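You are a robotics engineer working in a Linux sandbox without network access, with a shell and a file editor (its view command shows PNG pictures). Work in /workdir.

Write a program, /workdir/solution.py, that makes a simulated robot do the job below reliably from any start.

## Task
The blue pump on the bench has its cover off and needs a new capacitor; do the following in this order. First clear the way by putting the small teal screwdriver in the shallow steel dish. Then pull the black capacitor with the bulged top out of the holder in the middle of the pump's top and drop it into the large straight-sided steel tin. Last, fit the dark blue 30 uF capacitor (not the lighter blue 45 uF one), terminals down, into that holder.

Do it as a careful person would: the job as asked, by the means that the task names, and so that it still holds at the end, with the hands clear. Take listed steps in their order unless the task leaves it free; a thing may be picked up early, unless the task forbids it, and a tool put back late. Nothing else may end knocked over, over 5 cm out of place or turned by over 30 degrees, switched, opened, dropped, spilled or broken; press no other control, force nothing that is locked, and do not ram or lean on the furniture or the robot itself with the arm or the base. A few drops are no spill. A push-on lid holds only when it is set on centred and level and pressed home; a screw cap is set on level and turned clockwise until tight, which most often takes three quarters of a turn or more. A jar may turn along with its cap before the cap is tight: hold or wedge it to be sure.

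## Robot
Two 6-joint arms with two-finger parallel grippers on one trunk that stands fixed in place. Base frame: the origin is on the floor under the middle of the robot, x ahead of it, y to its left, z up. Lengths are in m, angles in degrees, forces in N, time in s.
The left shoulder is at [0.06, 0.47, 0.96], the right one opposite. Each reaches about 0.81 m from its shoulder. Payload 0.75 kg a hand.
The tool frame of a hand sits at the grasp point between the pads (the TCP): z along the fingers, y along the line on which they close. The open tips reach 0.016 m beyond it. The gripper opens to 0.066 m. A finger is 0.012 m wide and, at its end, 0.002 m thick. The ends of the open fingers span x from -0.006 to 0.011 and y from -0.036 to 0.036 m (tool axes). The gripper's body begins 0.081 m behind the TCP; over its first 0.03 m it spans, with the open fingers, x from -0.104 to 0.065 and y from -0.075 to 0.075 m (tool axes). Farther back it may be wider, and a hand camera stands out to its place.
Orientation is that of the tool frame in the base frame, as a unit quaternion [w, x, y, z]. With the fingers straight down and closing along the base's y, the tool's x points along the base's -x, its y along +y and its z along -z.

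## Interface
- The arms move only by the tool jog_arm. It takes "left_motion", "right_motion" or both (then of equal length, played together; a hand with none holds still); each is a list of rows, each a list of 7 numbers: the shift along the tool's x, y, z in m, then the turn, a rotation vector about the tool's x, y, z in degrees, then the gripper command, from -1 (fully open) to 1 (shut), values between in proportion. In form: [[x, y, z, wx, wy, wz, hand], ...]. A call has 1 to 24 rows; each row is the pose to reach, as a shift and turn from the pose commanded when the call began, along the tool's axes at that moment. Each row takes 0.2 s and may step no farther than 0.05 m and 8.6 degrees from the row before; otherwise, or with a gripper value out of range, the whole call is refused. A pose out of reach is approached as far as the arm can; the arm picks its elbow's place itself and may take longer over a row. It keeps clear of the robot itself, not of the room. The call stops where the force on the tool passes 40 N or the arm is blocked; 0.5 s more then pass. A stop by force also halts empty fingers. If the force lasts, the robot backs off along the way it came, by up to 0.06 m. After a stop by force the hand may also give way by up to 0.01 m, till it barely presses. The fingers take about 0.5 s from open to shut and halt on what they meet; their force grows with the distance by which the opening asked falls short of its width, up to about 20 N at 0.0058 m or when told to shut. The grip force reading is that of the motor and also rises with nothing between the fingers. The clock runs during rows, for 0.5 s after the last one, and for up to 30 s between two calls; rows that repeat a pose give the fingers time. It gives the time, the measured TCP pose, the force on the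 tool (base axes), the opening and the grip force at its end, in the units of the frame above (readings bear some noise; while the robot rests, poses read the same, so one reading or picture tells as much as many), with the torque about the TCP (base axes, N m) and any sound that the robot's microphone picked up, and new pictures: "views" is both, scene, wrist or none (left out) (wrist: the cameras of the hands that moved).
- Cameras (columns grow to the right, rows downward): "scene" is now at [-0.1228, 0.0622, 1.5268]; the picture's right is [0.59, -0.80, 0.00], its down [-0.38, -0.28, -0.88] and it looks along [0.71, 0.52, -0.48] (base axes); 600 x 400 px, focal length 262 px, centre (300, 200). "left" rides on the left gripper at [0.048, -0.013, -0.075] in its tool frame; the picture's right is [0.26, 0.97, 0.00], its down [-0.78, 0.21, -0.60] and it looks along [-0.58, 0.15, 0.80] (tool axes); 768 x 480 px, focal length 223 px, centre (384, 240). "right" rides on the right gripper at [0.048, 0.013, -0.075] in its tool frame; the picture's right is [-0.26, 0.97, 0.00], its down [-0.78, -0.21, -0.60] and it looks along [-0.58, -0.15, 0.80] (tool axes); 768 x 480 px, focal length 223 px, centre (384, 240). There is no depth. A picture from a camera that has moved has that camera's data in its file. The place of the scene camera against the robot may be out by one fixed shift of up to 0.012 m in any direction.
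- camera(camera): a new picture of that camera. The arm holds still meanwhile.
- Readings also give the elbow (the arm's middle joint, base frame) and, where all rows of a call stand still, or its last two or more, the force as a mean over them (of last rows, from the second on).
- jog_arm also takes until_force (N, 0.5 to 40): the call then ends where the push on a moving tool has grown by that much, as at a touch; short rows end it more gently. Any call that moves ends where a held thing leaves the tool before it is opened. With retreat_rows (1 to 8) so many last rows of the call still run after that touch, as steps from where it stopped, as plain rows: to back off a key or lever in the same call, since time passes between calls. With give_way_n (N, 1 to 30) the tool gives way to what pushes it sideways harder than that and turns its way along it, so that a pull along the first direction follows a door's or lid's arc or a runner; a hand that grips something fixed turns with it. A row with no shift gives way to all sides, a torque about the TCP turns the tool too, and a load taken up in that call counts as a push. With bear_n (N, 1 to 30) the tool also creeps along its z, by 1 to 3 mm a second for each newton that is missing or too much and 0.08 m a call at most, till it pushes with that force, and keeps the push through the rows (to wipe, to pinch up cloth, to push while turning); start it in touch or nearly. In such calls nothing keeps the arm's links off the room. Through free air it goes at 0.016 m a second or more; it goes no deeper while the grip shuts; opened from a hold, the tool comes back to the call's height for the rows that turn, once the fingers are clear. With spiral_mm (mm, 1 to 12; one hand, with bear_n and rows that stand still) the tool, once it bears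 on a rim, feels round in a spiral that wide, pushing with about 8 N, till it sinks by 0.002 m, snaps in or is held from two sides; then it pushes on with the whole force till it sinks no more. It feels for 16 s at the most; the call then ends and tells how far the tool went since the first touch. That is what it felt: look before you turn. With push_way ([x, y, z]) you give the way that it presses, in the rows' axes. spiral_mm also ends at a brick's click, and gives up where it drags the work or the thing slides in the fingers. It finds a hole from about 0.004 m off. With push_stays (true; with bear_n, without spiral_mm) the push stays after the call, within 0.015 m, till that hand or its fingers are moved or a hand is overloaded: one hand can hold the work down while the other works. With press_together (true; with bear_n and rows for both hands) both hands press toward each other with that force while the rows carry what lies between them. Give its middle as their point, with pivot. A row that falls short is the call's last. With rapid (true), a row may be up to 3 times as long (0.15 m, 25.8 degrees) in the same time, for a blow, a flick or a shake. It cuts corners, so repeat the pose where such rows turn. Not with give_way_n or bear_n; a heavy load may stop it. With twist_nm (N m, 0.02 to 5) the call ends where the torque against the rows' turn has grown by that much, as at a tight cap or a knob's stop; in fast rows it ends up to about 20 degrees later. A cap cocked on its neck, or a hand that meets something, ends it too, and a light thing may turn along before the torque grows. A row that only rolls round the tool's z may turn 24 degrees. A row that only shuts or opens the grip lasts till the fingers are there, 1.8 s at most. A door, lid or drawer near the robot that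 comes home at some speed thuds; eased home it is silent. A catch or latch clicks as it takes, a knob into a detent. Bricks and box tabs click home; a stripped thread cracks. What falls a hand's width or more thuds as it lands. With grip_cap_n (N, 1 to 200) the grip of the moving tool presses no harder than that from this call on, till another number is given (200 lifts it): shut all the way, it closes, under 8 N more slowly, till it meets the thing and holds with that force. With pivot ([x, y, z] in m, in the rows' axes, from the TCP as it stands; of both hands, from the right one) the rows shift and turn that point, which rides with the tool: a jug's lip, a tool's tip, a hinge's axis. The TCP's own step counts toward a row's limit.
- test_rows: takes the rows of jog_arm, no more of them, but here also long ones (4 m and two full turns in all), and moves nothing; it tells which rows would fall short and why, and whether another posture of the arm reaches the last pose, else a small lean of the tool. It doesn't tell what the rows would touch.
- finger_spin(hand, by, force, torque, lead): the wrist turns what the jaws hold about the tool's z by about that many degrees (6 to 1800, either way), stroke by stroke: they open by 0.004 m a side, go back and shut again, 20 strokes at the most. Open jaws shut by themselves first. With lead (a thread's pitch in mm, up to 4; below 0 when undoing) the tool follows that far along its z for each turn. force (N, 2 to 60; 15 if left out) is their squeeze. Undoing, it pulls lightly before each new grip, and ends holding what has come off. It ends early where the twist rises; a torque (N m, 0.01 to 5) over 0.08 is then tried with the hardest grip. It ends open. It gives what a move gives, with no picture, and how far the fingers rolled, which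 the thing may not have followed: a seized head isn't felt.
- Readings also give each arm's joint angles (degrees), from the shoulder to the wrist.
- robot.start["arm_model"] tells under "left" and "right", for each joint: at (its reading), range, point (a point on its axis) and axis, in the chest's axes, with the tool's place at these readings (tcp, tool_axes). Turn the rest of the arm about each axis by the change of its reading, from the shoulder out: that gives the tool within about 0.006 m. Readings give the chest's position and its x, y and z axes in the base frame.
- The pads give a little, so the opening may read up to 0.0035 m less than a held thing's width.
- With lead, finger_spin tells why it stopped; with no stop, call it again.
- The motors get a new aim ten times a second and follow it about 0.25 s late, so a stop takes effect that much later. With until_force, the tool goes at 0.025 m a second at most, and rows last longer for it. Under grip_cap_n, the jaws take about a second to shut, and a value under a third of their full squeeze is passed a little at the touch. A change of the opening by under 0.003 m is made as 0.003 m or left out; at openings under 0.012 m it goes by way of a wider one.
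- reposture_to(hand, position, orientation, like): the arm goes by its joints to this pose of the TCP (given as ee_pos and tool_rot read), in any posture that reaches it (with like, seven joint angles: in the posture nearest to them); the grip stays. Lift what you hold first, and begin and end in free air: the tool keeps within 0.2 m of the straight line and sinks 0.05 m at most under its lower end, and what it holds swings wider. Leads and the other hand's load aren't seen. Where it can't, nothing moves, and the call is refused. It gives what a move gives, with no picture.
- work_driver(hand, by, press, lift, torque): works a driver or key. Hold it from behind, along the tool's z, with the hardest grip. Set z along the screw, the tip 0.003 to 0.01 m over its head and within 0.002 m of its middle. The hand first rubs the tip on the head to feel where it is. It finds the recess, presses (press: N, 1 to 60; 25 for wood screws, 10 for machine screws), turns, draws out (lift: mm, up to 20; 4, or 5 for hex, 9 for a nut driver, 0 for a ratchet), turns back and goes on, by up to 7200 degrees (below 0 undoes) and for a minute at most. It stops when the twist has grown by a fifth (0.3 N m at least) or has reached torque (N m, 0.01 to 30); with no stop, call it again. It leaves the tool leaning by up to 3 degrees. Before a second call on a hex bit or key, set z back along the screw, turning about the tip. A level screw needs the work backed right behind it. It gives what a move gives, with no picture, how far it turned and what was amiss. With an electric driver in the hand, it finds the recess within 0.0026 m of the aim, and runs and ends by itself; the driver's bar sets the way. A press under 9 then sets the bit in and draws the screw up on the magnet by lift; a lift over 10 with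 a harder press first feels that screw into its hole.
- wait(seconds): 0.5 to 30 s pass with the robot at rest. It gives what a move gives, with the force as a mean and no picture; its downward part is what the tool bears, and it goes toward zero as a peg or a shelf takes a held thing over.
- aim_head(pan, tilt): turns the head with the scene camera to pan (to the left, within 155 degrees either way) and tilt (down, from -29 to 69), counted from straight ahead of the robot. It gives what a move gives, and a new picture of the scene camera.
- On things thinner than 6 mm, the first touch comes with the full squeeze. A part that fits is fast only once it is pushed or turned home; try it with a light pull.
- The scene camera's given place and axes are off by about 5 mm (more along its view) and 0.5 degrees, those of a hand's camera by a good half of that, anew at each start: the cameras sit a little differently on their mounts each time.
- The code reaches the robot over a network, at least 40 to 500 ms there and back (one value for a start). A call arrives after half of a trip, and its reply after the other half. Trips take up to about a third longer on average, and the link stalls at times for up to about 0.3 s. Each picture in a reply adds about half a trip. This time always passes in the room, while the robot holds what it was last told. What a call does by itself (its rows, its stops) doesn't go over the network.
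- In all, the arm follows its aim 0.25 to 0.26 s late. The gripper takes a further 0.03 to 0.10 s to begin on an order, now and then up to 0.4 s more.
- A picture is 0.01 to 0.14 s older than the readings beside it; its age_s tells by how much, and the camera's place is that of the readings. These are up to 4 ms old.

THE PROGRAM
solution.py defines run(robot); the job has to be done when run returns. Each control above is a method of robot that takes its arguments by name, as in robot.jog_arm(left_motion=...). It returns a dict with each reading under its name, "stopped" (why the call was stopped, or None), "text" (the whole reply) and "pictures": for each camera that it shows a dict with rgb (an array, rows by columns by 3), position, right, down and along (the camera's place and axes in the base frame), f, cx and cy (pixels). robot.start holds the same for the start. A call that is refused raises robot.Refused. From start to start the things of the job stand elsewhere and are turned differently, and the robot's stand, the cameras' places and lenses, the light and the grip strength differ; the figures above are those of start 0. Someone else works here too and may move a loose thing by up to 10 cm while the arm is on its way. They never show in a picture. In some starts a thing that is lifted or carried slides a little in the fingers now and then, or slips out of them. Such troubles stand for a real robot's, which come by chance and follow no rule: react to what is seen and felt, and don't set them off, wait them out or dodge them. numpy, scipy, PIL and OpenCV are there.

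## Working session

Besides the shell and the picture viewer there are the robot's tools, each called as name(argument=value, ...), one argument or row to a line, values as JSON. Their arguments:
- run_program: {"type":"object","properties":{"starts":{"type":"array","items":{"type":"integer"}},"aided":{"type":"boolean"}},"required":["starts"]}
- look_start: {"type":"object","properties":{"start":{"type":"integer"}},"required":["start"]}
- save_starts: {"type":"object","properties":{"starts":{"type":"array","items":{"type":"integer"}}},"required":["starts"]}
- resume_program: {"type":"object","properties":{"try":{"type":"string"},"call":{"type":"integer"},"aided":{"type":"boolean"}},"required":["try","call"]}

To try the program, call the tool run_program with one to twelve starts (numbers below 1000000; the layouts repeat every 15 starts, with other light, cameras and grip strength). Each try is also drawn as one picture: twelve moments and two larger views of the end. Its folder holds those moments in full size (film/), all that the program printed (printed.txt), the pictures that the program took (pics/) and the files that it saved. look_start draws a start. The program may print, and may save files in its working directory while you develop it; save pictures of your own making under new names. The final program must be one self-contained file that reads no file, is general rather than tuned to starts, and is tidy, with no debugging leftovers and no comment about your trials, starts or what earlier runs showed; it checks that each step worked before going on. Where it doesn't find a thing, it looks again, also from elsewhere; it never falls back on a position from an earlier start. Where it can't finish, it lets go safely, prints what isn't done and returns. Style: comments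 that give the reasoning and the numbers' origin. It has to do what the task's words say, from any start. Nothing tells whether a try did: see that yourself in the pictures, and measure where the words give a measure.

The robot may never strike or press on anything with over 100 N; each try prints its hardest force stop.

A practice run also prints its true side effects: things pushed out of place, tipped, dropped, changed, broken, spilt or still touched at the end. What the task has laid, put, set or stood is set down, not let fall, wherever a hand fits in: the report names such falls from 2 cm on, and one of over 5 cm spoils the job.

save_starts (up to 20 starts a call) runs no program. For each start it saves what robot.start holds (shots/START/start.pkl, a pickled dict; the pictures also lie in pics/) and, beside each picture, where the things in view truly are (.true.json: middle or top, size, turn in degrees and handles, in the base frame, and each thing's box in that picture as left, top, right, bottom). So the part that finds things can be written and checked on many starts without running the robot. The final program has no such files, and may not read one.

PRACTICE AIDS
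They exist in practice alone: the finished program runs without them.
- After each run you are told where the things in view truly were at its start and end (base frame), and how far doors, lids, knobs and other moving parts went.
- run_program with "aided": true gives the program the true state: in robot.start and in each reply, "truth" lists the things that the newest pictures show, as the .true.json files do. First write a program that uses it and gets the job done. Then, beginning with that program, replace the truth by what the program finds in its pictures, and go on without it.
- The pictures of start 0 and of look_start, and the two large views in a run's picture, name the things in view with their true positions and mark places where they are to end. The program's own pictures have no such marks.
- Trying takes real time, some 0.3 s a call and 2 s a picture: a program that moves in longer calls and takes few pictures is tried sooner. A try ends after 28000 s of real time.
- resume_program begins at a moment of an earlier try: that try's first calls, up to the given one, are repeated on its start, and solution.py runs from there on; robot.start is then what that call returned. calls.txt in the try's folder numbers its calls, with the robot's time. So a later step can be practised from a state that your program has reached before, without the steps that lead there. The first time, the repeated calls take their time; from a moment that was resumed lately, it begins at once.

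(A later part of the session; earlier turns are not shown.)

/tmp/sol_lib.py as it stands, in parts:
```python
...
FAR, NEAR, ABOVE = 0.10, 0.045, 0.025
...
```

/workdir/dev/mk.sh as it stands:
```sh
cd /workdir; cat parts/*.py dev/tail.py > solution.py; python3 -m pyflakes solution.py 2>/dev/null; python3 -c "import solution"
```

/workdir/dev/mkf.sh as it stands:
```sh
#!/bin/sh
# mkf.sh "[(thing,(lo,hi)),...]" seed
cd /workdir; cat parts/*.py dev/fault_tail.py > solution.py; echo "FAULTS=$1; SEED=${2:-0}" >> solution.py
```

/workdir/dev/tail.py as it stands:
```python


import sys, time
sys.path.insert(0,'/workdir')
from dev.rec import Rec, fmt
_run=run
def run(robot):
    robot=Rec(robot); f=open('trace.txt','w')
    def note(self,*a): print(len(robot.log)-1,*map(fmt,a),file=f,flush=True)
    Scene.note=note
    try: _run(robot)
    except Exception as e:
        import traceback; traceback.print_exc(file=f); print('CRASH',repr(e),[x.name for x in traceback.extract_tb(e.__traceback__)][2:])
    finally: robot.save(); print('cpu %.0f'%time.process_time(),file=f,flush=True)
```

```bash
cd /workdir && sed -n 301,710p parts/70_job.py
```

```text
        """The picture of the nearer hand, or of the one with a load, as it points at a place from
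        at least that far. The place then shows above the fingers. The hand is turned aside, as
        straight ahead its roll would be at its stop. Nothing if no posture is free."""
        arm = self.grip.arm if self.held else min(self.arms, key=lambda arm: apart(arm.shoulder, target))
        arm.opening, room = 0.0 if self.held else FULL_OPENING, self.room()
        for far, pitch, way in product(distance + np.arange(0, 0.25, 0.06), np.r_[46:15:-4, 50:91:5] * DEG, (1, -1)):
            R = aim(bearing(target - arm.shoulder) + way * turn_by, pitch)
            p = target - far * R[:, 2] + 0.08 * UP
            q = arm.solve(p, R)
            if (q is not None and arm.strain(q) < 0.6 and (not self.held or p @ room.back > room.front + 0.03)
                    and room.clearances(arm.body(q, self.shape(arm))).min() > 0.04):
                self.travel(arm, p, R)
                yield self.hand_view(arm)
                return

    def lookouts(self):
        """Pictures of the bench. What has slipped is first sought where that happened. Then come
        the head's picture, those from over the pump, and those of each stretch of the bench,
        from high up and from close by."""
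        lost = [thing.last for thing in self.things if thing.pose is None and thing.last is not None]
        for at in lost:
            yield from self.look_at(at_height(at, self.level_under(at)), 0.15, 0.4)
        for arm in self.arms * (not self.held):
            self.park(arm)
        way = self.deck - 0.25 * UP - self.robot.start["pictures"]["scene"]["position"]
        yield self.head_view(bearing(way), np.arctan2(-way[2], np.hypot(*way[:2])))
        for turn_by in (0.25, -0.25, 0.6) * (not self.held):
            yield from self.look_at(self.deck, 0.1, turn_by)
        if self.yaw is None:
            return
        room = self.room()
        stretches = [at_height(along * room.side + (self.deck @ room.back - 0.05) * room.back, BENCH)
                     for along in np.linspace(room.right + 0.12, room.left - 0.12, 5)]
        stretches.sort(key=lambda at: apart(at, [*lost, self.deck][0]))
        for (distance, turn_by), target in product(((0.15, 0.4), (0.3, -0.4)), stretches):
            yield from self.look_at(target, distance, turn_by)

    def seek_pump(self):
        """From afar, with the head turned this way and that until it shows well. An arm may hide
        it; they start above all things, and the way to their rest only leads higher."""
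        for arm in self.arms:
            if not arm.at_rest():
                arm.follow([arm.rest()])
        found = []
        for pan in (self.robot.start["head pan, tilt"][0], 0, 50, -50, 100, -100):
            found.append(find_pump(self.head_view(pan * DEG, 35 * DEG), self.reachable))
            self.note("pump", found[-1])
            if found[-1].fit > 0.55:
                break
        self.deck = max(found, key=lambda pose: pose.fit).at
        self.old.pose, self.old.last = self.old.resting(self.deck - HOLDER_DEPTH * UP, UP), self.deck

    def missing(self):
        return (["pump"] * (self.yaw is None) + [v.name for v in self.vessels if v.at is None]
                + [thing.name for thing in self.things if thing.pose is None])

    def survey(self):
        """Find all that has no known place. Small and black things are left to the hands' cameras."""
        if self.deck is None:
            self.seek_pump()
        for view in self.lookouts():
            with_pump = False
            if view.arm and view.eye[2] > DECK + 0.05:
                with suppress(Trouble):
                    self.see_deck(view)
                    with_pump = True
            if with_pump and self.yaw is None:
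                self.yaw = pump_yaw(view, self.deck)
            for vessel in self.vessels:
                if vessel.at is None:
                    pose = self.vote_vessel(view, vessel, vessel.far_rings, self.deck, 0.6, (-0.01, 0, 0.01))
                    self.note("survey", vessel.name, pose)
                    vessel.at = at_height(pose.at, vessel.top) if pose.fit > 0.38 else None
            for thing in self.things:
                if thing.pose is None and view.arm:
                    thing.pose = self.spot(view, thing, self.deck if thing.last is None else thing.last, 0.7, with_pump)
                elif thing.pose is None and thing is self.new:
                    thing.pose = self.spot_resting(view, thing, self.deck, 0.55, [BENCH])
            if not self.missing():
                return
        for item in (*self.vessels, *self.things):
            item.doubts.clear()
        raise Trouble("the search did not find the " + " and the ".join(self.missing()), grave=True)

    # -- planning

    def varied(self, site):
        site.ways[:, -1] += self.variety * self.random.random(len(site.ways))
        return site

    def site_of(self, thing, pose):
        """Where a thing is taken from. Closing fingers turn the thin handle square, but a thick
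        capacitor only by some 10 degrees."""
        spot, vessel = pose.at - thing.height(pose.axis) * UP, self.vessel_under(pose.at)
        if not pose.lies:
            ways = upright([180 * pose.fallen])
        elif thing.blade:
            ways = lying([bearing(pose.axis)], np.arange(-40, 41, 5), banks=(0, -15, 15))
        else:
            ways = lying([bearing(pose.axis)], np.arange(-32, 33, 8), banks=np.arange(-36, 37, 12), ease=12)
        rim = vessel.top + 0.025 if vessel else DECK + 0.012 if spot[2] > 1.0 else 0
        return self.varied(Site(spot, ways, max(rim - spot[2], 0.03), found=pose, give=0.006 * (pose.lies and not thing.blade)))

    def goal_of(self, thing):
        if thing is self.new:
            site = Site(self.deck - HOLDER_DEPTH * UP, upright(), HOLDER_DEPTH + 0.015, 50 * DEG, True)
        else:
            leans = (0, -15, 15, -45, 45, -90, 90, -135, 135, 180)
            ways = lying(YAWS, tilts=TILTS) if thing.blade else upright(leans, (0.015, 0.03, 0.05, 0.10))
            vessel = thing.vessel
            site = Site(at_height(vessel.at, vessel.floor), ways, vessel.top + 0.025 - vessel.floor, 110 * DEG, True)
        return self.varied(site)

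    def askew(self):
        """Whether the new capacitor was picked up over 7 degrees off square, which spreads the fingers
        by 2 mm. It may snap square at any touch, so it is not taken to the holder like that."""
        return self.held is self.new and self.new.pose.lies and self.grip.arm.width > 0.0405

    def rests(self, thing):
        """Free places on the bench, each as a site to put a thing and one to take it again. They
        lie among the job's things, where there is sure to be bench."""
        room = self.room(without=thing)
        axes = list(level(np.arange(8) * 45 * DEG)) * thing.pose.fallen + [UP] * (not thing.blade and not self.askew())
        for at in level_grid(at_height(self.deck - 0.15 * room.side, BENCH), 0.36, 0.03).reshape(-1, 3):
            if (room.on_bench(at, 0.085) and at @ room.back < self.deck @ room.back + 0.04
                    and room.from_posts(at + 0.02 * UP) > 0.06 and all(apart(at, other) > 0.05 for other in self.taken)):
                for axis in axes:
                    ways = upright() if axis is UP else lying([bearing(axis)], tilts=TILTS)
                    yield Site(at, ways), self.site_of(thing, thing.resting(at, axis))

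    def plan(self, thing, aside=False):
        """The next grasp and where it is to lead: the goal if one grip serves both places, else a
        free spot on the bench from which one does, else one that at least suits the goal's hand or
        its hold. With `aside`, any free spot will do."""
        free, full = self.room(without=thing), self.room()
        source = None if self.held else self.site_of(thing, thing.pose)

        @cache
        def move(grip, site):
            return Move(thing, grip, site, grip.arm.q if self.held or site is source else None)

        @cache
        def hand(arm, tight):
            return arm.hand(thing.opening(tight))

        def leg(grips, start, end, bound):
            """The cheapest pair of moves with one of the grips, if it costs less than `bound`."""
            def cost(grip):
                return sum(move(grip, site).cost for site in (start, end) if site)

            best = np.inf, None
            for grip in sorted(grips, key=cost):
                if start and cost(grip) < bound:
                    room, others = (full, free) if start is source else (free, None)
                    move(grip, start).fit(room, hand(grip.arm, grip.tight), others)
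                if cost(grip) < bound:
                    blade = thing.spheres(grip.at, grip.axis)[5:] * [1, 1, 1, 0]
                    move(grip, end).fit(free, np.vstack([hand(grip.arm, False), blade]))
                if cost(grip) < bound:
                    bound, best = cost(grip), (cost(grip), (start and move(grip, start), move(grip, end)))
            return best

        def relay(onward, bound=np.inf, least=0.0):
            """The cheapest leg to a free spot, with the `onward` cost from there; that is `least` or more."""
            best = None
            for rest, again in self.rests(thing):
                cost, pair = leg(first, source, rest, bound - least)
                cost += onward(again, bound - cost) if pair else 0
                if cost < bound:
                    bound, best = cost, pair
            return best

        grips = [grip for arm in self.arms for grip in grips_for(thing, arm)]
        first = [self.grip] if self.held else [grip for grip in grips if np.isfinite(move(grip, source).cost)]
        if aside:
            chosen = relay(lambda again, bound: 0)
        else:
            goal = self.goal_of(thing)
            cost, chosen = leg(first * (not self.askew()), source, goal, np.inf)
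            if cost > RELAY:
                last = [grip for grip in grips if not grip.tight and np.isfinite(move(grip, goal).cost)]
                least = min((move(grip, goal).cost for grip in last), default=np.inf)
                chosen = relay(lambda again, bound: leg(last, again, goal, bound)[0], cost - RELAY, least) or chosen
            if not chosen:
                hands, holds = {grip.arm for grip in last}, {tuple(grip.at) for grip in last}
                handy = [grip for grip in grips if not grip.tight and (grip.arm in hands or tuple(grip.at) in holds)]
                # Putting it back where it was would lead nowhere.
                self.taken.append(thing.pose.at)
                chosen = relay(lambda again, bound: leg(handy, None, again, bound)[0])
        if not chosen:
            if not self.held:
                self.doubt(thing)
            raise Trouble(f"no way is found to move the {thing.name}")
        take, put = chosen
        self.note("plan", 0 if aside else cost, take and take.cost, put.cost, put.grip.arm.side, put.grip.pitch / DEG, put.grip.cost, "tight" * put.grip.tight, put.site.final, put.site.spot, put.drop, bearing(put.R[:, 2]) / DEG)
        return take, put

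    # -- taking

    def fetch(self, thing):
        """Look from afar, plan anew, and look twice more on the way in; then grip and lift."""
        looked = None
        for _ in range(4):
            take = self.plan(thing)[0]
            arm, grip, R = take.grip.arm, take.grip, take.R
            if arm is looked:
                break
            arm.opening = FULL_OPENING
            self.travel(arm, grip.tcp(thing.pose, R) + stand_off(R, FAR), R)
            self.see_thing(arm, thing, 0.14)
            looked = arm
        arm.opening = thing.opening()
        self.travel(arm, grip.tcp(thing.pose, R) + stand_off(R, NEAR), R)
        # Nearly shut fingers would hide the thing.
        for distance in (NEAR, 0.035 if grip.tight else 0.012):
            before = thing.pose
            arm.settle(grip.tcp(before, R) + stand_off(R, distance), R, 0.003)
            self.see_thing(arm, thing, 0.14)
            if apart(thing.pose.at, before.at) > 0.02 or thing.pose.axis @ before.axis < 0.9:
                raise Trouble(f"the {thing.name} has moved")
        p = grip.tcp(thing.pose, R)
        if grip.tight:
            arm.grip(thing.opening(tight=True))
            arm.settle(p + stand_off(R, 0.022), R)
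        if arm.settle(p + 0.004 * UP, R, 0.002):
            arm.slide(p, R)
        arm.grip(0.0)
        # A capacitor that lies 30 degrees askew spreads the fingers by 12 mm more.
        spare = 0.002 + 0.05 * grip.width
        if not -spare < arm.width - grip.width < (0.012 if thing.pose.lies and not thing.blade else spare):
            raise Trouble(f"the fingers have missed the {thing.name}")
        self.held, self.grip = thing, Grip(arm, grip.at + (p - arm.p) @ arm.R * [1, 0, 1], grip.axis)
        self.lift(thing, take.site)

    def lift(self, thing, site):
        """A capacitor that has slid down hangs by its very rim; it is set back to be taken anew."""
        arm, planned, start = self.arm, self.grip, self.arm.p
        arm.settle(start + 0.03 * UP, arm.R, 0.005)
        self.hand_view(arm)
        slid = (arm.R @ (planned.at - self.grip.at))[2]
        self.note("slid", slid * 1000)
        if slid > 0.01:
            arm.press(2, 2)
            self.let_go(thing)
            raise Trouble(f"the {thing.name} has slid in the fingers")
        arm.settle(start + (site.lift + slid) * UP, arm.R, 0.005)

    # -- putting

    def over(self, put, height):
        """The TCP that holds the load so high over its site, by what is known now."""
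        site = self.goal_of(self.held) if put.site.final else put.site
        return site.tcp(self.held, self.grip, put.R) + height * UP

    def see_site(self, site):
        view = self.hand_view(self.arm)
        if site.final and self.held.vessel:
            self.see_vessel(view, self.held.vessel)
        elif site.final:
            self.see_deck(view)
        else:
            load = self.load()
            view.hide(self.held.spheres(load.at, load.axis) + [0, 0, 0, 0.006])
            if not bare(view, site.spot):
                self.taken.append(site.spot)
                raise Trouble("the spot on the bench is not free")

    def carry(self, thing, aside=False):
        """Take the load to where the plan says, looking twice on the way in, and leave it there."""
        arm, put = self.grip.arm, self.plan(thing, aside)[1]
        # Shut on the thin handle, the fingers hide the dish from right above it.
        vantage = stand_off(put.R, 0.08) if thing.blade else (put.site.lift + ABOVE) * UP
        self.travel(arm, self.over(put, 0) + vantage, put.R)
        self.see_site(put.site)
        if put.site.final:
            put = self.plan(thing)[1]
        before = self.over(put, put.site.lift)
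        self.travel(arm, before, put.R)
        self.see_site(put.site)
        if apart(self.over(put, 0), before) > 0.025:
            raise Trouble(f"the place for the {thing.name} has moved")
        if put.site.final and thing is self.new:
            self.insert(thing, bearing(put.R[:, 2]))
        else:
            arm.settle(self.over(put, put.site.lift), put.R, 0.004)
            arm.settle(self.over(put, put.drop or 0.012), put.R, 0.003)
            if not put.drop:
                arm.press(2.4, 2)
        thing.pose = self.load()
        self.let_go(thing)
        arm.opening = FULL_OPENING
        arm.slide(arm.p + stand_off(arm.R, FAR - NEAR))
        self.see_thing(arm, thing, 0.14)

    def let_go(self, thing):
        """The fingers open only a little, as the holder or a vessel's wall may be near."""
        self.arm.grip(thing.opening() - 0.008)
        self.held, self.grip, thing.last = None, None, self.load().at
        self.arm.settle(self.arm.p + stand_off(self.arm.R, NEAR), self.arm.R, 0.008)

    def see_foot(self):
        """The load's foot against the holder's mouth, both taken from one picture."""
        self.see_deck(self.hand_view(self.arm))
        pose = self.load()
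        foot = pose.at - self.held.half * pose.axis - self.deck
        self.note("foot", foot * 1000, pose.axis / DEG)
        return foot

    def thread(self, aim_at):
        """Lower the foot into the holder by sight. That leaves 1.7 mm all round, and the foot
        drifts as it sinks, so it has to start within 0.8 mm. False if the rim stops it."""
        stalls, foot = 0, self.see_foot()
        for _ in range(18):
            if foot[2] < -0.010:
                return True
            # The rim is met 3 mm under the deck.
            entering = foot[2] < -0.005 or apart(foot, aim_at) < (0.0008 if foot[2] > 0.001 else 0.0013)
            height = foot[2] - 0.006 if entering else max(foot[2] - 0.004, 0.003)
            self.arm.nudge(self.grip.at - self.held.half * self.grip.axis, self.grip.axis,
                           self.deck + at_height(aim_at, height))
            before, foot = foot, self.see_foot()
            stalls += entering and before[2] - foot[2] < 0.002
            if stalls == 2:
                break
        return False

    def insert(self, thing, yaw):
        """Should the rim stop the foot, the pictures are a little off: it is aimed 1.5 mm to each side in turn."""
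        arm = self.arm
        for aim_at in [np.zeros(3), *0.0015 * level(yaw + np.array([0, 180, 90, 270]) * DEG)]:
            for height in (0.016, 0.009):
                R = aim(yaw, self.grip.pitch) @ self.grip.roll
                arm.settle(self.deck + (thing.half + height) * UP - R @ self.grip.at, R, 0.002)
                self.see_foot()
            if self.thread(aim_at):
                # The holder is a loose sleeve, so a light push takes it to the bottom.
                for force in (3, 7):
                    arm.press(3.6, force)
                    if self.see_foot()[2] < 0.004 - HOLDER_DEPTH:
                        break
                return
            arm.slide(arm.p + 0.018 * UP)
        raise Trouble("the capacitor does not go into the holder")

    # -- the steps

    def recover(self, thing, trouble):
        """After a trouble: see whether the load is still there, give up one that is stuck where
        it lay, and draw back into free air."""
        arm = self.arm
        if self.held and (self.grip.arm.shut or trouble.grave and np.linalg.norm(self.load().at - thing.pose.at) < 0.015):
            self.held, self.grip, thing.last = None, None, self.load().at
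            if np.linalg.norm(thing.last - thing.pose.at) > 0.09:
                thing.pose = None
        with suppress(Trouble):
            if not self.held and not arm.opening:
                arm.grip(thing.opening())
            if arm.p[2] < DECK + 0.09:
                arm.slide(arm.p + (0.05 * UP if self.held else stand_off(arm.R, NEAR)))

    def deliver(self, thing):
        """One step of the job. It only counts as done once the thing is seen in its place."""
        self.variety, thing.doubts, troubles = 0.0, [], []
        for _ in range(24):
            try:
                if self.missing():
                    self.survey()
                if not self.held and self.is_home(thing):
                    return True
                if not self.held:
                    self.fetch(thing)
                self.carry(thing)
            except Trouble as trouble:
                print(f"Trying again, as {trouble}.")
                self.note("trouble", trouble)
                self.recover(thing, trouble)
                troubles.append(trouble)
                self.variety = min(0.15 * len(troubles), 0.6)
            if sum(trouble.grave for trouble in troubles) > 2:
                break
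        return not self.held and thing.pose is not None and self.is_home(thing)

    def finish(self):
        """Set down what is still held, and take both hands away from the work."""
        thing, self.taken = self.held, []
        for _ in range(4):
            try:
                if self.held:
                    self.carry(thing, aside=True)
            except Trouble as trouble:
                self.recover(thing, trouble)
        for arm in self.arms:
            with suppress(Trouble):
                self.park(arm)


def run(robot):
    job = Job(robot)
    steps = [(job.driver, "put the screwdriver in the dish"), (job.old, "drop the bulged capacitor into the tin"),
             (job.new, "fit the 30 uF capacitor")]
    while steps and job.deliver(steps[0][0]):
        steps.pop(0)
    job.finish()
    print("Not done: " + "; ".join(text for _, text in steps) + "." if steps else "All three steps are done.")
```

```bash
cd /workdir && cp -r parts parts_v8 && python3 - <<'E'
from dev.ed import sub
sub('60', """# An empty hand stops to look at these distances from where it is going. A load would hide that
# place from there, so a full hand first looks from a little ABOVE where it is to sink.""",
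"""# An empty hand stops to look at these distances from where it is going. A capacitor would hide that
# place from there, so with one it first looks from a little ABOVE where it is to sink.""")
E
sh dev/mk.sh; cat dev/fault_tail.py; cat dev/tr.sh
```

```text
import sys, time
sys.path.insert(0,'/workdir')
from dev.rec import Rec, fmt
import hashlib
_run=run
class Faulty(Rec):
    """Practice only: slackens the grip once, when the load has gone a given way."""
    job=None
    def jog_arm(s,**kw):
        job=s.job; key=[k for k in kw if k.endswith('_motion')][0]
        if job.held and s.faults and job.held is job.things[s.faults[0][0]]:
            rows=kw[key]; arm=job.grip.arm
            gone=s.gone+np.cumsum(np.linalg.norm(np.diff(np.r_[[[0,0,0]],np.array(rows)[:,:3]],axis=0),axis=1))
            if gone[-1]>s.faults[0][1]:
                k=int(np.argmax(gone>s.faults[0][1])); s.faults.pop(0); s.gone=0
                last=rows[k][:6]; slack=1-2*(arm.width+.008)/.066
                kw={key:rows[:min(k+1,14)]+[last+[1.]]*2+[last+[slack]]*4+[last+[1.]]*3}
                o=s._r.jog_arm(**kw); o['stopped']=o['stopped'] or 'stopped: FAULT'
                s.log.append(('jog_arm',kw,o)); return o
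            s.gone=gone[-1]
        elif not job.held: s.gone=0
        o=s._r.jog_arm(**kw); s.log.append(('jog_arm',kw,o)); return o
def run(robot):
    robot=Faulty(robot); f=open('trace.txt','w')
    rnd=np.random.default_rng(int(hashlib.md5(np.asarray(robot.start['pictures']['scene']['rgb']).tobytes()).hexdigest()[:8],16)+SEED)
    robot.faults=[(k,rnd.uniform(*r)) for k,r in FAULTS]; robot.gone=0
    print('FAULTS',[(k,round(d,3)) for k,d in robot.faults])
    init=Job.__init__
    def ini(self,*a): init(self,*a); robot.job=self
    Job.__init__=ini
    def note(self,*a): print(len(robot.log)-1,*map(fmt,a),file=f,flush=True)
    Scene.note=note
    try: _run(robot)
    except Exception as e:
        import traceback; traceback.print_exc(file=f); print('CRASH',repr(e),[x.name for x in traceback.extract_tb(e.__traceback__)][2:])
    finally: robot.save(); print('cpu %.0f'%time.process_time(),file=f,flush=True)
#!/bin/sh
# short trace: tr.sh run [first] [last]
awk -v a=${2:-0} -v b=${3:-9999} '$1+0>=a && $1+0<=b' runs/$1/trace.txt | sed -E 's/([0-9]\.[0-9]{3})[0-9]/\1/g; s/0\.([0-9]{3})/.\1/g; s/30 uF capacitor/new/; s/bulged capacitor/old/; s/screwdriver/drv/' | cut -c1-${W:-150}
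```

run_program(
  starts=[10,13,14],
)

```text
start 10: the program ran to its end; ended at 172 s after 124 calls; force stops 0; side effects: none; picture: runs/031_start10/film.png
truly, at the start (base frame, m): small screwdriver middle [0.463, 0.775, 1.1], turned -135.0 degrees; nut dish middle [0.522, 0.632, 0.801], turned -49.0 degrees; bulged capacitor middle [0.46, 0.841, 1.094], turned 175.0 degrees; scrap tin middle [0.647, 0.5, 0.825], turned -162.0 degrees; new dark blue thirty microfarad capacitor middle [0.712, 0.759, 0.822], turned -161.0 degrees; blue submersible pump middle [0.433, 0.87, 0.947], turned 135.0 degrees; blue pump cord middle [0.367, 1.003, 0.897]
truly, at the end (base frame, m): small screwdriver middle [0.518, 0.637, 0.801], turned -119.0 degrees; nut dish middle [0.522, 0.632, 0.801], turned -49.0 degrees; bulged capacitor middle [0.647, 0.498, 0.829], turned 68.0 degrees; scrap tin middle [0.647, 0.5, 0.825], turned -162.0 degrees; new dark blue thirty microfarad capacitor middle [0.46, 0.841, 1.091], turned -126.0 degrees
truly, parts that move: blue pump impeller turns from 0 (shut) to 360 (open) degrees: 0 at the start, 0 to 0 on the way, 0 at the end; vice jaw slides from 0 (shut) to 80 (open) mm: 0 at the start, 0 to 0 on the way, 0 at the end; inner race of the new bearing turns from 0 (shut) to 360 (open) degrees: -0 at the start, -0 to -0 on the way, -0 at the end; vice screw bar turns from 0 (shut) to 200 (open) degrees: -0 at the start, -0 to -0 on the way, -0 at the end
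All three steps are done.

start 13: the program ran to its end; ended at 258 s after 247 calls; force stops 0; side effects: none; picture: runs/031_start13/film.png
truly, at the start (base frame, m): nut dish middle [0.449, 0.627, 0.801], turned -125.0 degrees; scrap tin middle [0.587, 0.503, 0.825], turned -107.0 degrees; new dark blue thirty microfarad capacitor middle [0.649, 0.692, 0.822], turned -93.0 degrees
truly, at the end (base frame, m): small screwdriver middle [0.442, 0.628, 0.801], turned -81.0 degrees; nut dish middle [0.449, 0.627, 0.801], turned -125.0 degrees; bulged capacitor middle [0.58, 0.526, 0.832], turned 30.0 degrees; scrap tin middle [0.586, 0.505, 0.825], turned -107.0 degrees; new dark blue thirty microfarad capacitor middle [0.389, 0.84, 1.091], turned -68.0 degrees; blue pump capacitor holder top [0.389, 0.841, 1.049], turned 135.0 degrees
truly, parts that move: blue pump impeller turns from 0 (shut) to 360 (open) degrees: 0 at the start, 0 to 0 on the way, 0 at the end; vice jaw slides from 0 (shut) to 80 (open) mm: 0 at the start, 0 to 0 on the way, 0 at the end; inner race of the new bearing turns from 0 (shut) to 360 (open) degrees: -0 at the start, -0 to -0 on the way, -0 at the end
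Trying again, as the left arm was stopped in row 2 (left hand): the held thing left the tool; the commanded pose is now the measured one.
All three steps are done.

start 14: the program ran to its end; ended at 765 s after 318 calls; force stops 0; side effects: none; picture: runs/031_start14/film.png
truly, at the start (base frame, m): small screwdriver middle [0.525, -0.029, 1.1], turned 180.0 degrees; nut dish middle [0.444, -0.159, 0.801], turned 179.0 degrees; bulged capacitor middle [0.57, 0.02, 1.094], turned 130.0 degrees; scrap tin middle [0.458, -0.349, 0.825], turned 105.0 degrees; new dark blue thirty microfarad capacitor middle [0.586, -0.268, 0.822], turned -76.0 degrees
truly, at the end (base frame, m): small screwdriver middle [0.441, -0.16, 0.801], turned 130.0 degrees; nut dish middle [0.444, -0.159, 0.801], turned 179.0 degrees; bulged capacitor middle [0.452, -0.34, 0.829], turned 9.0 degrees; scrap tin middle [0.458, -0.349, 0.825], turned 105.0 degrees; new dark blue thirty microfarad capacitor middle [0.568, 0.02, 1.091], turned 59.0 degrees; blue pump plug middle [0.506, 0.4, 0.95], turned 90.0 degrees; oil jug middle [0.552, 0.5, 0.838], turned 90.0 degrees
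truly, parts that move: blue pump impeller turns from 0 (shut) to 360 (open) degrees: 0 at the start, 0 to 0 on the way, 0 at the end; orange breaker lever turns from -32 (shut) to 32 (open) degrees: -32 at the start, -32 to -32 on the way, -32 at the end; vice jaw slides from 0 (shut) to 80 (open) mm: 0 at the start, 0 to 0 on the way, 0 at the end; inner race of the new bearing turns from 0 (shut) to 360 (open) degrees: -0 at the start, -0 to -0 on the way, -0 at the end
Trying again, as the right arm was stopped in row 6 (right hand): the held thing left the tool; the commanded pose is now the measured one.
Trying again, as the 30 uF capacitor has moved.
Trying again, as the 30 uF capacitor has moved.
Trying again, as the left arm was stopped in row 1 (left hand): the held thing left the tool; the commanded pose is now the measured one.
Trying again, as the left arm was stopped in row 1 (left hand): the held thing left the tool; the commanded pose is now the measured one.
Trying again, as the left arm was stopped in row 4 (left hand): the held thing left the tool; the commanded pose is now the measured one.
All three steps are done.
```

```bash
cd /workdir && grep -E "plan|trouble|slid|cpu" runs/031_start14/trace.txt | sed -E 's/([0-9]\.[0-9]{3})[0-9]/\1/g' | cut -c1-190
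```

```text
5 plan 4.32 3.22 1.10 right 124.00 0.00  True [0.456 -0.166 0.792] 0.00 -48.00
9 plan 4.11 3.00 1.11 right 124.00 0.00  True [0.456 -0.166 0.792] 0.00 -48.00
18 slid 0.00
18 plan 1.21 None 1.21 right 124.00 0.00  True [0.456 -0.166 0.792] 0.00 -48.00
23 plan 1.14 None 1.14 right 124.00 0.00  True [0.442 -0.148 0.792] 0.00 -48.00
32 plan 4.95 3.66 1.29 right 16.00 0.00  True [0.449 -0.347 0.785] 0.03 -66.00
38 plan 4.91 3.61 1.29 right 16.00 0.00  True [0.449 -0.347 0.785] 0.03 -66.00
50 slid 2.24
51 plan 1.39 None 1.39 right 16.47 0.00  True [0.449 -0.347 0.785] 0.03 -66.04
57 plan 1.13 None 1.13 right 18.68 0.00  True [0.458 -0.329 0.785] 0.03 -66.21
64 plan inf 1.04 0.38 right 44.00 0.00  False [0.413 0.105 0.780] 0.00 30.00
66 plan inf 0.88 0.29 right 40.00 0.00  False [0.413 0.135 0.780] 0.00 36.00
78 slid 0.11
78 plan inf None 0.41 right 39.84 0.00  False [0.413 0.135 0.780] 0.00 35.57
79 trouble the right arm was stopped in row 6 (right hand): the held thing left the tool; the commanded pose is now the measured one
88 plan inf 1.16 0.38 right 44.00 0.00  False [0.413 0.135 0.780] 0.00 42.00
90 plan 7.84 4.67 3.16 right 16.00 1.20 tight True [0.558 0.045 1.049] 0.00 54.00
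93 trouble the 30 uF capacitor has moved
94 plan 9.31 5.95 3.37 right 16.00 1.20 tight True [0.558 0.045 1.049] 0.00 54.00
97 plan 9.02 5.85 3.17 right 16.00 1.20 tight True [0.558 0.045 1.049] 0.00 54.00
112 slid 1.55
112 plan inf None 1.66 right 17.23 0.00  False [0.413 0.105 0.780] 0.00 46.02
128 plan 3.30 2.29 1.01 left 28.00 0.00  True [0.558 0.045 1.049] 0.00 -24.00
135 plan 3.04 2.07 0.98 left 28.00 0.00  True [0.558 0.045 1.049] 0.00 -60.00
137 trouble the 30 uF capacitor has moved
138 plan 7.56 6.49 1.07 left 24.00 0.00  True [0.558 0.045 1.049] 0.00 -30.00
140 plan 7.32 6.19 1.14 left 24.00 0.00  True [0.558 0.045 1.049] 0.00 -54.00
152 slid 0.00
152 plan inf None 1.46 left 24.00 0.00  False [0.413 0.105 0.780] 0.00 45.00
153 trouble the left arm was stopped in row 1 (left hand): the held thing left the tool; the commanded pose is now the measured one
155 plan 7.09 3.78 3.31 right 16.00 1.20 tight True [0.558 0.045 1.049] 0.00 54.00
160 plan 7.68 4.41 3.27 right 16.00 1.20 tight True [0.558 0.045 1.049] 0.00 54.00
174 slid 4.06
175 plan 2.78 None 2.78 right 18.01 0.00  True [0.558 0.045 1.049] 0.00 52.08
182 plan inf None 0.43 right 29.88 0.00  False [0.413 0.135 0.780] 0.00 29.63
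199 plan 2.46 1.10 1.36 left 28.00 0.00  True [0.557 0.045 1.049] 0.00 -30.00
208 plan 2.04 0.88 1.16 left 28.00 0.00  True [0.557 0.045 1.049] 0.00 -30.00
220 slid 0.00
220 plan 1.34 None 1.34 left 28.00 0.00  True [0.557 0.045 1.049] 0.00 -60.00
221 trouble the left arm was stopped in row 1 (left hand): the held thing left the tool; the commanded pose is now the measured one
223 plan 1.73 0.76 0.98 left 28.00 0.00  True [0.557 0.045 1.049] 0.00 -60.00
225 plan 1.96 0.89 1.06 left 28.00 0.00  True [0.557 0.045 1.049] 0.00 -60.00
237 slid 0.80
237 plan 1.24 None 1.24 left 27.42 0.00  True [0.557 0.045 1.049] 0.00 -54.16
243 plan inf None 0.72 left 27.86 0.00  False [0.430 0.116 0.780] 0.00 36.14
256 plan 3.55 1.66 1.89 left 24.00 0.00  True [0.575 0.026 1.049] 0.00 -54.00
258 plan 3.77 1.96 1.81 left 24.00 0.00  True [0.575 0.026 1.049] 0.00 -54.00
268 slid 1.06
268 plan 2.10 None 2.10 left 23.73 0.00  True [0.575 0.026 1.049] 0.00 -54.50
269 trouble the left arm was stopped in row 4 (left hand): the held thing left the tool; the commanded pose is now the measured one
273 plan 3.66 1.87 1.79 left 24.00 0.00  True [0.575 0.026 1.049] 0.00 -54.00
275 plan 3.55 1.74 1.80 left 24.00 0.00  True [0.575 0.026 1.049] 0.00 -30.00
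287 slid 1.35
287 plan 1.71 None 1.71 left 24.28 0.00  True [0.575 0.026 1.049] 0.00 -30.28
291 plan 1.73 None 1.73 left 23.77 0.00  True [0.575 0.024 1.049] 0.00 -30.15
cpu 245
```

View /workdir/runs/031_start14/film.png

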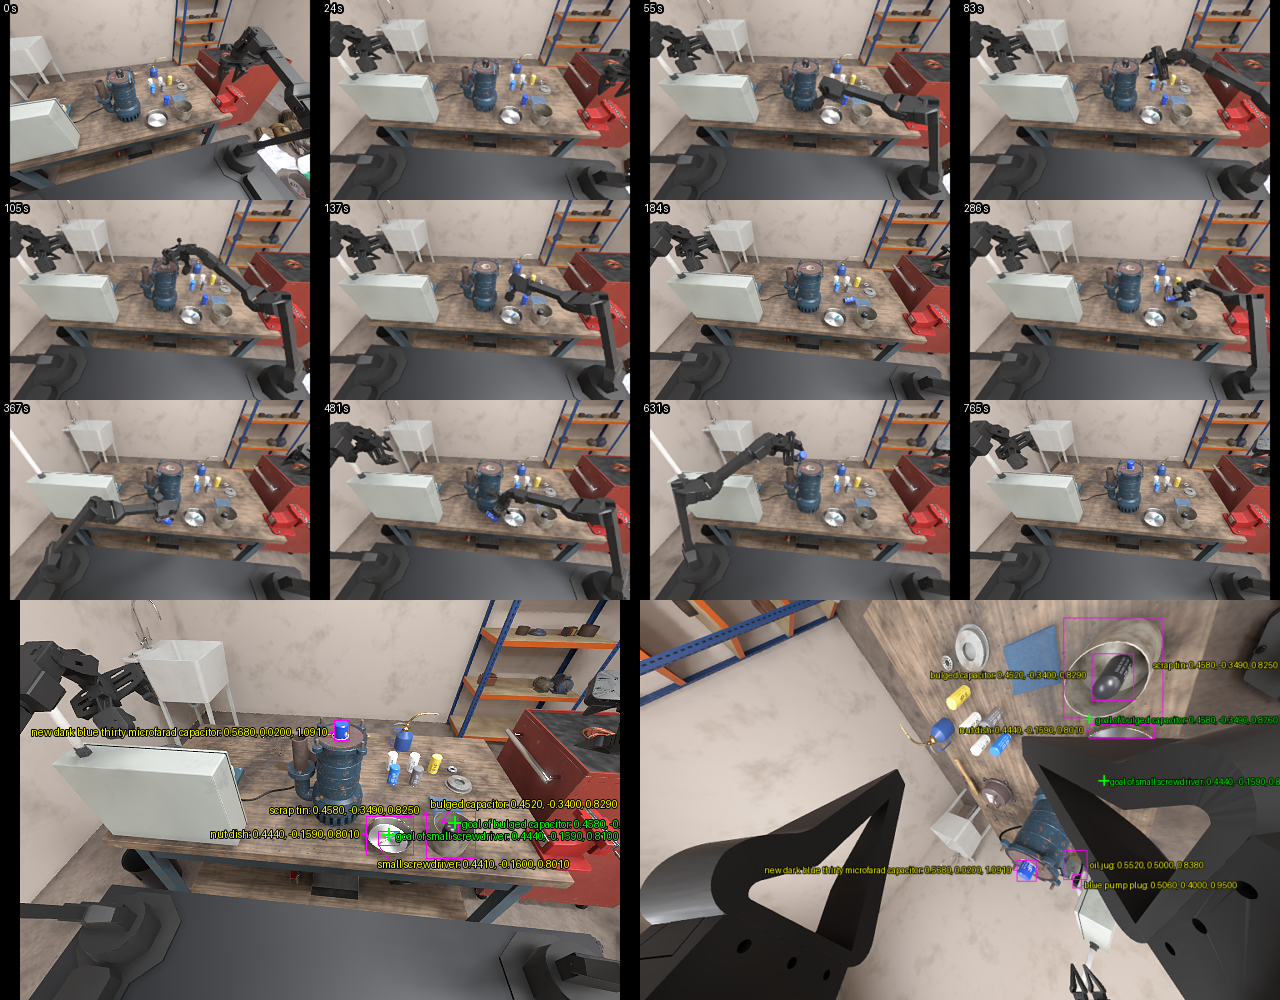

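```bash
cd /workdir && W=170 dev/tr.sh 031_start14 237 256; sh dev/mkf.sh "[(0,(0.03,0.35))]" 1
```

```text
237 load 0.89 [-.027 .000 .018] [.887 .005 -.460]
237 slid 0.80
237 plan 1.24 None 1.24 left 27.42 0.00  True [.557 .045 1.049] 0.00 -54.16
243 load 0.90 [-.026 .000 .018] [.884 -.004 -.467]
243 deck 0.68 [.575 .024 1.100] [.000 -.000 1.000] [-.003 .393 -.404 .376 -1.201 .679]
243 plan inf None 0.72 left 27.86 0.00  False [.430 .116 .780] 0.00 36.14
249 load 0.98 [-.027 -.000 .019] [.870 .005 -.492]
256 new ((0.97 [.432 .117 .821] [.000 .000 1.000]) (0.84 [.434 .118 .821] [.000 .000 1.000]) (0.80 [.456 .131 .800] [.829 .559 .000]) (0.79 [.454 .131 .800] [.866 .500 .0
256 new 33 (0.99 [.433 .117 .820] [-.004 -.013 .999])
256 plan 3.55 1.66 1.89 left 24.00 0.00  True [.575 .026 1.049] 0.00 -54.00
```

run_program(
  starts=[0,3,4,8,12,7],
  aided=true,
)

```text
start 0: the program ran to its end; ended at 523 s after 216 calls; force stops 0; side effects: none; picture: runs/032_start0/film.png
truly, at the start (base frame, m): small screwdriver middle [0.321, 0.775, 1.1], turned -135.0 degrees; nut dish middle [0.375, 0.585, 0.801], turned -53.0 degrees; bulged capacitor middle [0.318, 0.841, 1.094], turned 175.0 degrees; scrap tin middle [0.53, 0.479, 0.825], turned -46.0 degrees; new dark blue thirty microfarad capacitor middle [0.532, 0.788, 0.822], turned -93.0 degrees; blue submersible pump middle [0.292, 0.87, 0.947], turned 135.0 degrees; blue pump cord middle [0.226, 1.003, 0.897]; blue pump plug middle [0.005, 1.065, 0.95], turned 135.0 degrees
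truly, at the end (base frame, m): small screwdriver middle [0.436, 0.654, 0.787], turned 11.0 degrees; nut dish middle [0.375, 0.585, 0.801], turned -53.0 degrees; bulged capacitor middle [0.318, 0.841, 1.094], turned 175.0 degrees; scrap tin middle [0.53, 0.479, 0.825], turned -46.0 degrees; new dark blue thirty microfarad capacitor middle [0.532, 0.788, 0.822], turned -93.0 degrees
truly, parts that move: blue pump impeller turns from 0 (shut) to 360 (open) degrees: 0 at the start, 0 to 0 on the way, 0 at the end; vice jaw slides from 0 (shut) to 80 (open) mm: 0 at the start, 0 to 0 on the way, 0 at the end; vice screw bar turns from 0 (shut) to 200 (open) degrees: -0 at the start, -0 to -0 on the way, -0 at the end
FAULTS [(0, 0.135)]
Trying again, as the left arm was stopped: FAULT.
Trying again, as the screwdriver is not where it was.
Trying again, as no way is found to move the screwdriver.
Trying again, as no way is found to move the screwdriver.
Trying again, as the search did not find the screwdriver.
Trying again, as no way is found to move the screwdriver.
Trying again, as no way is found to move the screwdriver.
Trying again, as the search did not find the screwdriver.
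Trying again, as no way is found to move the screwdriver.
Trying again, as no way is found to move the screwdriver.
Trying again, as the search did not find the screwdriver.
Not done: put the screwdriver in the dish; drop the bulged capacitor into the tin; fit the 30 uF capacitor.

start 3: the program ran to its end; ended at 527 s after 160 calls; force stops 1, the hardest at 40 N; side effects: none; picture: runs/032_start3/film.png
truly, at the start (base frame, m): small screwdriver middle [0.475, 0.021, 1.1], turned 180.0 degrees; nut dish middle [0.365, -0.116, 0.801], turned -84.0 degrees; bulged capacitor middle [0.52, 0.07, 1.094], turned 130.0 degrees; scrap tin middle [0.403, -0.315, 0.825], turned 131.0 degrees; new dark blue thirty microfarad capacitor middle [0.567, -0.152, 0.822], turned 26.0 degrees; vice jaw middle [0.42, -0.705, 0.85], slid to 0.0 (shut 0.0, open 0.08); blue pump cord middle [0.569, 0.25, 0.897]
truly, at the end (base frame, m): small screwdriver middle [0.476, 0.029, 1.1], turned -178.0 degrees; nut dish middle [0.365, -0.116, 0.801], turned -84.0 degrees; bulged capacitor middle [0.52, 0.07, 1.094], turned 130.0 degrees; scrap tin middle [0.403, -0.315, 0.825], turned 131.0 degrees; new dark blue thirty microfarad capacitor middle [0.567, -0.152, 0.822], turned 26.0 degrees; blue pump plug middle [0.456, 0.45, 0.95], turned 90.0 degrees; oil jug middle [0.502, 0.55, 0.838], turned 90.0 degrees; blue pump cord middle [0.569, 0.25, 0.897]; vice jaw middle [0.42, -0.705, 0.85], slid to 0.0 (shut 0.0, open 0.08)
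truly, parts that move: vice jaw slides from 0 (shut) to 80 (open) mm: 0 at the start, 0 to 0 on the way, 0 at the end; blue pump impeller turns from 0 (shut) to 360 (open) degrees: 0 at the start, 0 to 0 on the way, 0 at the end; orange breaker lever turns from -32 (shut) to 32 (open) degrees: -32 at the start, -32 to -32 on the way, -32 at the end
FAULTS [(0, 0.311)]
Trying again, as the fingers have missed the screwdriver.
Trying again, as no way is found to move the screwdriver.
Trying again, as the left arm was stopped in row 2 (left hand): the force on the tool passed its limit at 40 N (the readings are from after the stop); the commanded pose is now the measured one.
Trying again, as no way is found to move the screwdriver.
Trying again, as the search did not find the screwdriver.
Trying again, as no way is found to move the screwdriver.
Trying again, as no way is found to move the screwdriver.
Trying again, as the search did not find the screwdriver.
Not done: put the screwdriver in the dish; drop the bulged capacitor into the tin; fit the 30 uF capacitor.

start 4: the program ran to its end; ended at 168 s after 135 calls; force stops 0; side effects: none; picture: runs/032_start4/film.png
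truly, at the start (base frame, m): small screwdriver middle [0.525, 0.221, 1.1], turned 180.0 degrees; nut dish middle [0.435, 0.08, 0.801], turned 90.0 degrees; bulged capacitor middle [0.57, 0.27, 1.094], turned 130.0 degrees; scrap tin middle [0.476, -0.132, 0.825], turned -96.0 degrees; new dark blue thirty microfarad capacitor middle [0.575, 0.133, 0.822], turned 116.0 degrees; vice jaw middle [0.47, -0.505, 0.85], slid to 0.0 (shut 0.0, open 0.08); vice screw bar middle [0.47, -0.58, 0.826], turned to -0.0 degrees (shut 0.0, open 200.0); blue submersible pump middle [0.572, 0.309, 0.947], turned 90.0 degrees; blue pump cord middle [0.619, 0.45, 0.897]
truly, at the end (base frame, m): small screwdriver middle [0.404, 0.102, 0.812], turned 150.0 degrees; nut dish middle [0.435, 0.08, 0.801], turned 90.0 degrees; bulged capacitor middle [0.476, -0.109, 0.832], turned 60.0 degrees; scrap tin middle [0.476, -0.131, 0.825], turned -96.0 degrees; new dark blue thirty microfarad capacitor middle [0.569, 0.269, 1.091], turned 19.0 degrees; vice jaw middle [0.47, -0.505, 0.85], slid to 0.0 (shut 0.0, open 0.08); blue pump cord middle [0.619, 0.45, 0.897]; blue submersible pump middle [0.572, 0.309, 0.947], turned 90.0 degrees; vice screw bar middle [0.47, -0.58, 0.826], turned to -0.0 degrees (shut 0.0, open 200.0)
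truly, parts that move: vice jaw slides from 0 (shut) to 80 (open) mm: 0 at the start, 0 to 0 on the way, 0 at the end; vice screw bar turns from 0 (shut) to 200 (open) degrees: -0 at the start, -0 to -0 on the way, -0 at the end; blue pump impeller turns from 0 (shut) to 360 (open) degrees: 0 at the start, 0 to 0 on the way, 0 at the end; inner race of the new bearing turns from 0 (shut) to 360 (open) degrees: -0 at the start, -0 to -0 on the way, -0 at the end
FAULTS [(0, 0.347)]
Trying again, as the left arm was stopped: FAULT.
Trying again, as the left arm was stopped in row 1 (left hand): the held thing left the tool; the commanded pose is now the measured one.
Trying again, as the 30 uF capacitor has slid in the fingers.
All three steps are done.

start 8: the program ran to its end; ended at 688 s after 236 calls; force stops 0; side effects: none; picture: runs/032_start8/film.png
truly, at the start (base frame, m): small screwdriver middle [0.321, 0.775, 1.1], turned -135.0 degrees; nut dish middle [0.378, 0.617, 0.801], turned 61.0 degrees; bulged capacitor middle [0.318, 0.841, 1.094], turned 175.0 degrees; scrap tin middle [0.478, 0.453, 0.825], turned 165.0 degrees; new dark blue thirty microfarad capacitor middle [0.615, 0.694, 0.822], turned -110.0 degrees
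truly, at the end (base frame, m): small screwdriver middle [0.403, 0.597, 0.801], turned -30.0 degrees; nut dish middle [0.4, 0.597, 0.801], turned 60.0 degrees; bulged capacitor middle [0.477, 0.451, 0.829], turned 57.0 degrees; scrap tin middle [0.478, 0.453, 0.825], turned 165.0 degrees; new dark blue thirty microfarad capacitor middle [0.318, 0.842, 1.091], turned -84.0 degrees; blue pump capacitor holder top [0.318, 0.841, 1.049], turned 135.0 degrees
truly, parts that move: blue pump impeller turns from 0 (shut) to 360 (open) degrees: 0 at the start, 0 to 0 on the way, 0 at the end; vice jaw slides from 0 (shut) to 80 (open) mm: 0 at the start, 0 to 0 on the way, 0 at the end; inner race of the new bearing turns from 0 (shut) to 360 (open) degrees: -0 at the start, -0 to -0 on the way, -0 at the end
FAULTS [(0, 0.182)]
Trying again, as the screwdriver has moved.
Trying again, as the left arm was stopped: FAULT.
Trying again, as no way is found to move the screwdriver.
Trying again, as no way is found to move the screwdriver.
Trying again, as the screwdriver is not where it was.
Trying again, as the fingers have missed the screwdriver.
All three steps are done.

start 12: the program ran to its end; ended at 386 s after 240 calls; force stops 0; side effects: none; picture: runs/032_start12/film.png
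truly, at the start (base frame, m): small screwdriver middle [0.475, 0.121, 1.1], turned 180.0 degrees; nut dish middle [0.393, -0.057, 0.801], turned 72.0 degrees; bulged capacitor middle [0.52, 0.17, 1.094], turned 130.0 degrees; scrap tin middle [0.421, -0.231, 0.825], turned 91.0 degrees; new dark blue thirty microfarad capacitor middle [0.541, -0.017, 0.822], turned 43.0 degrees; vice jaw middle [0.42, -0.605, 0.85], slid to 0.0 (shut 0.0, open 0.08); blue pump cord middle [0.569, 0.35, 0.897]; vice screw bar middle [0.42, -0.68, 0.826], turned to -0.0 degrees (shut 0.0, open 200.0); blue submersible pump middle [0.522, 0.209, 0.947], turned 90.0 degrees
truly, at the end (base frame, m): small screwdriver middle [0.388, -0.056, 0.801], turned 132.0 degrees; nut dish middle [0.393, -0.057, 0.801], turned 72.0 degrees; bulged capacitor middle [0.413, -0.223, 0.829], turned 106.0 degrees; scrap tin middle [0.421, -0.231, 0.825], turned 91.0 degrees; new dark blue thirty microfarad capacitor middle [0.521, 0.171, 1.091], turned -11.0 degrees; blue pump cord middle [0.569, 0.35, 0.897]; vice jaw middle [0.42, -0.605, 0.85], slid to 0.0 (shut 0.0, open 0.08); blue submersible pump middle [0.522, 0.209, 0.947], turned 90.0 degrees; oil jug middle [0.502, 0.65, 0.838], turned 90.0 degrees; vice screw bar middle [0.42, -0.68, 0.826], turned to -0.0 degrees (shut 0.0, open 200.0)
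truly, parts that move: vice jaw slides from 0 (shut) to 80 (open) mm: 0 at the start, 0 to 0 on the way, 0 at the end; vice screw bar turns from 0 (shut) to 200 (open) degrees: -0 at the start, -0 to -0 on the way, -0 at the end; blue pump impeller turns from 0 (shut) to 360 (open) degrees: 0 at the start, 0 to 0 on the way, 0 at the end; inner race of the new bearing turns from 0 (shut) to 360 (open) degrees: -0 at the start, -0 to -0 on the way, -0 at the end
FAULTS [(0, 0.31)]
Trying again, as the left arm was stopped: FAULT.
Trying again, as the bulged capacitor has slid in the fingers.
Trying again, as the right arm was stopped in row 2 (right hand): the held thing left the tool; the commanded pose is now the measured one.
Trying again, as the bulged capacitor has slid in the fingers.
Trying again, as the bulged capacitor is not where it was.
All three steps are done.

start 7: the program ran to its end; ended at 127 s after 93 calls; force stops 0; side effects: none; picture: runs/032_start7/film.png
truly, at the start (base frame, m): small screwdriver middle [0.392, 0.705, 1.1], turned -135.0 degrees; nut dish middle [0.428, 0.541, 0.801], turned 135.0 degrees; bulged capacitor middle [0.389, 0.771, 1.094], turned 175.0 degrees; scrap tin middle [0.604, 0.417, 0.825], turned -47.0 degrees; new dark blue thirty microfarad capacitor middle [0.576, 0.675, 0.822], turned -158.0 degrees; blue submersible pump middle [0.363, 0.8, 0.947], turned 135.0 degrees
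truly, at the end (base frame, m): small screwdriver middle [0.45, 0.518, 0.801], turned -145.0 degrees; nut dish middle [0.428, 0.541, 0.801], turned 135.0 degrees; bulged capacitor middle [0.621, 0.433, 0.832], turned 30.0 degrees; scrap tin middle [0.604, 0.417, 0.825], turned -47.0 degrees; new dark blue thirty microfarad capacitor middle [0.389, 0.771, 1.091], turned -163.0 degrees; blue pump capacitor holder top [0.389, 0.771, 1.049], turned 135.0 degrees; blue submersible pump middle [0.363, 0.8, 0.947], turned 135.0 degrees
truly, parts that move: blue pump impeller turns from 0 (shut) to 360 (open) degrees: 0 at the start, 0 to 0 on the way, 0 at the end; inner race of the new bearing turns from 0 (shut) to 360 (open) degrees: -0 at the start, -0 to -0 on the way, -0 at the end; vice jaw slides from 0 (shut) to 80 (open) mm: 0 at the start, 0 to 0 on the way, 0 at the end
FAULTS [(0, 0.166)]
Trying again, as the left arm was stopped: FAULT.
All three steps are done.
```

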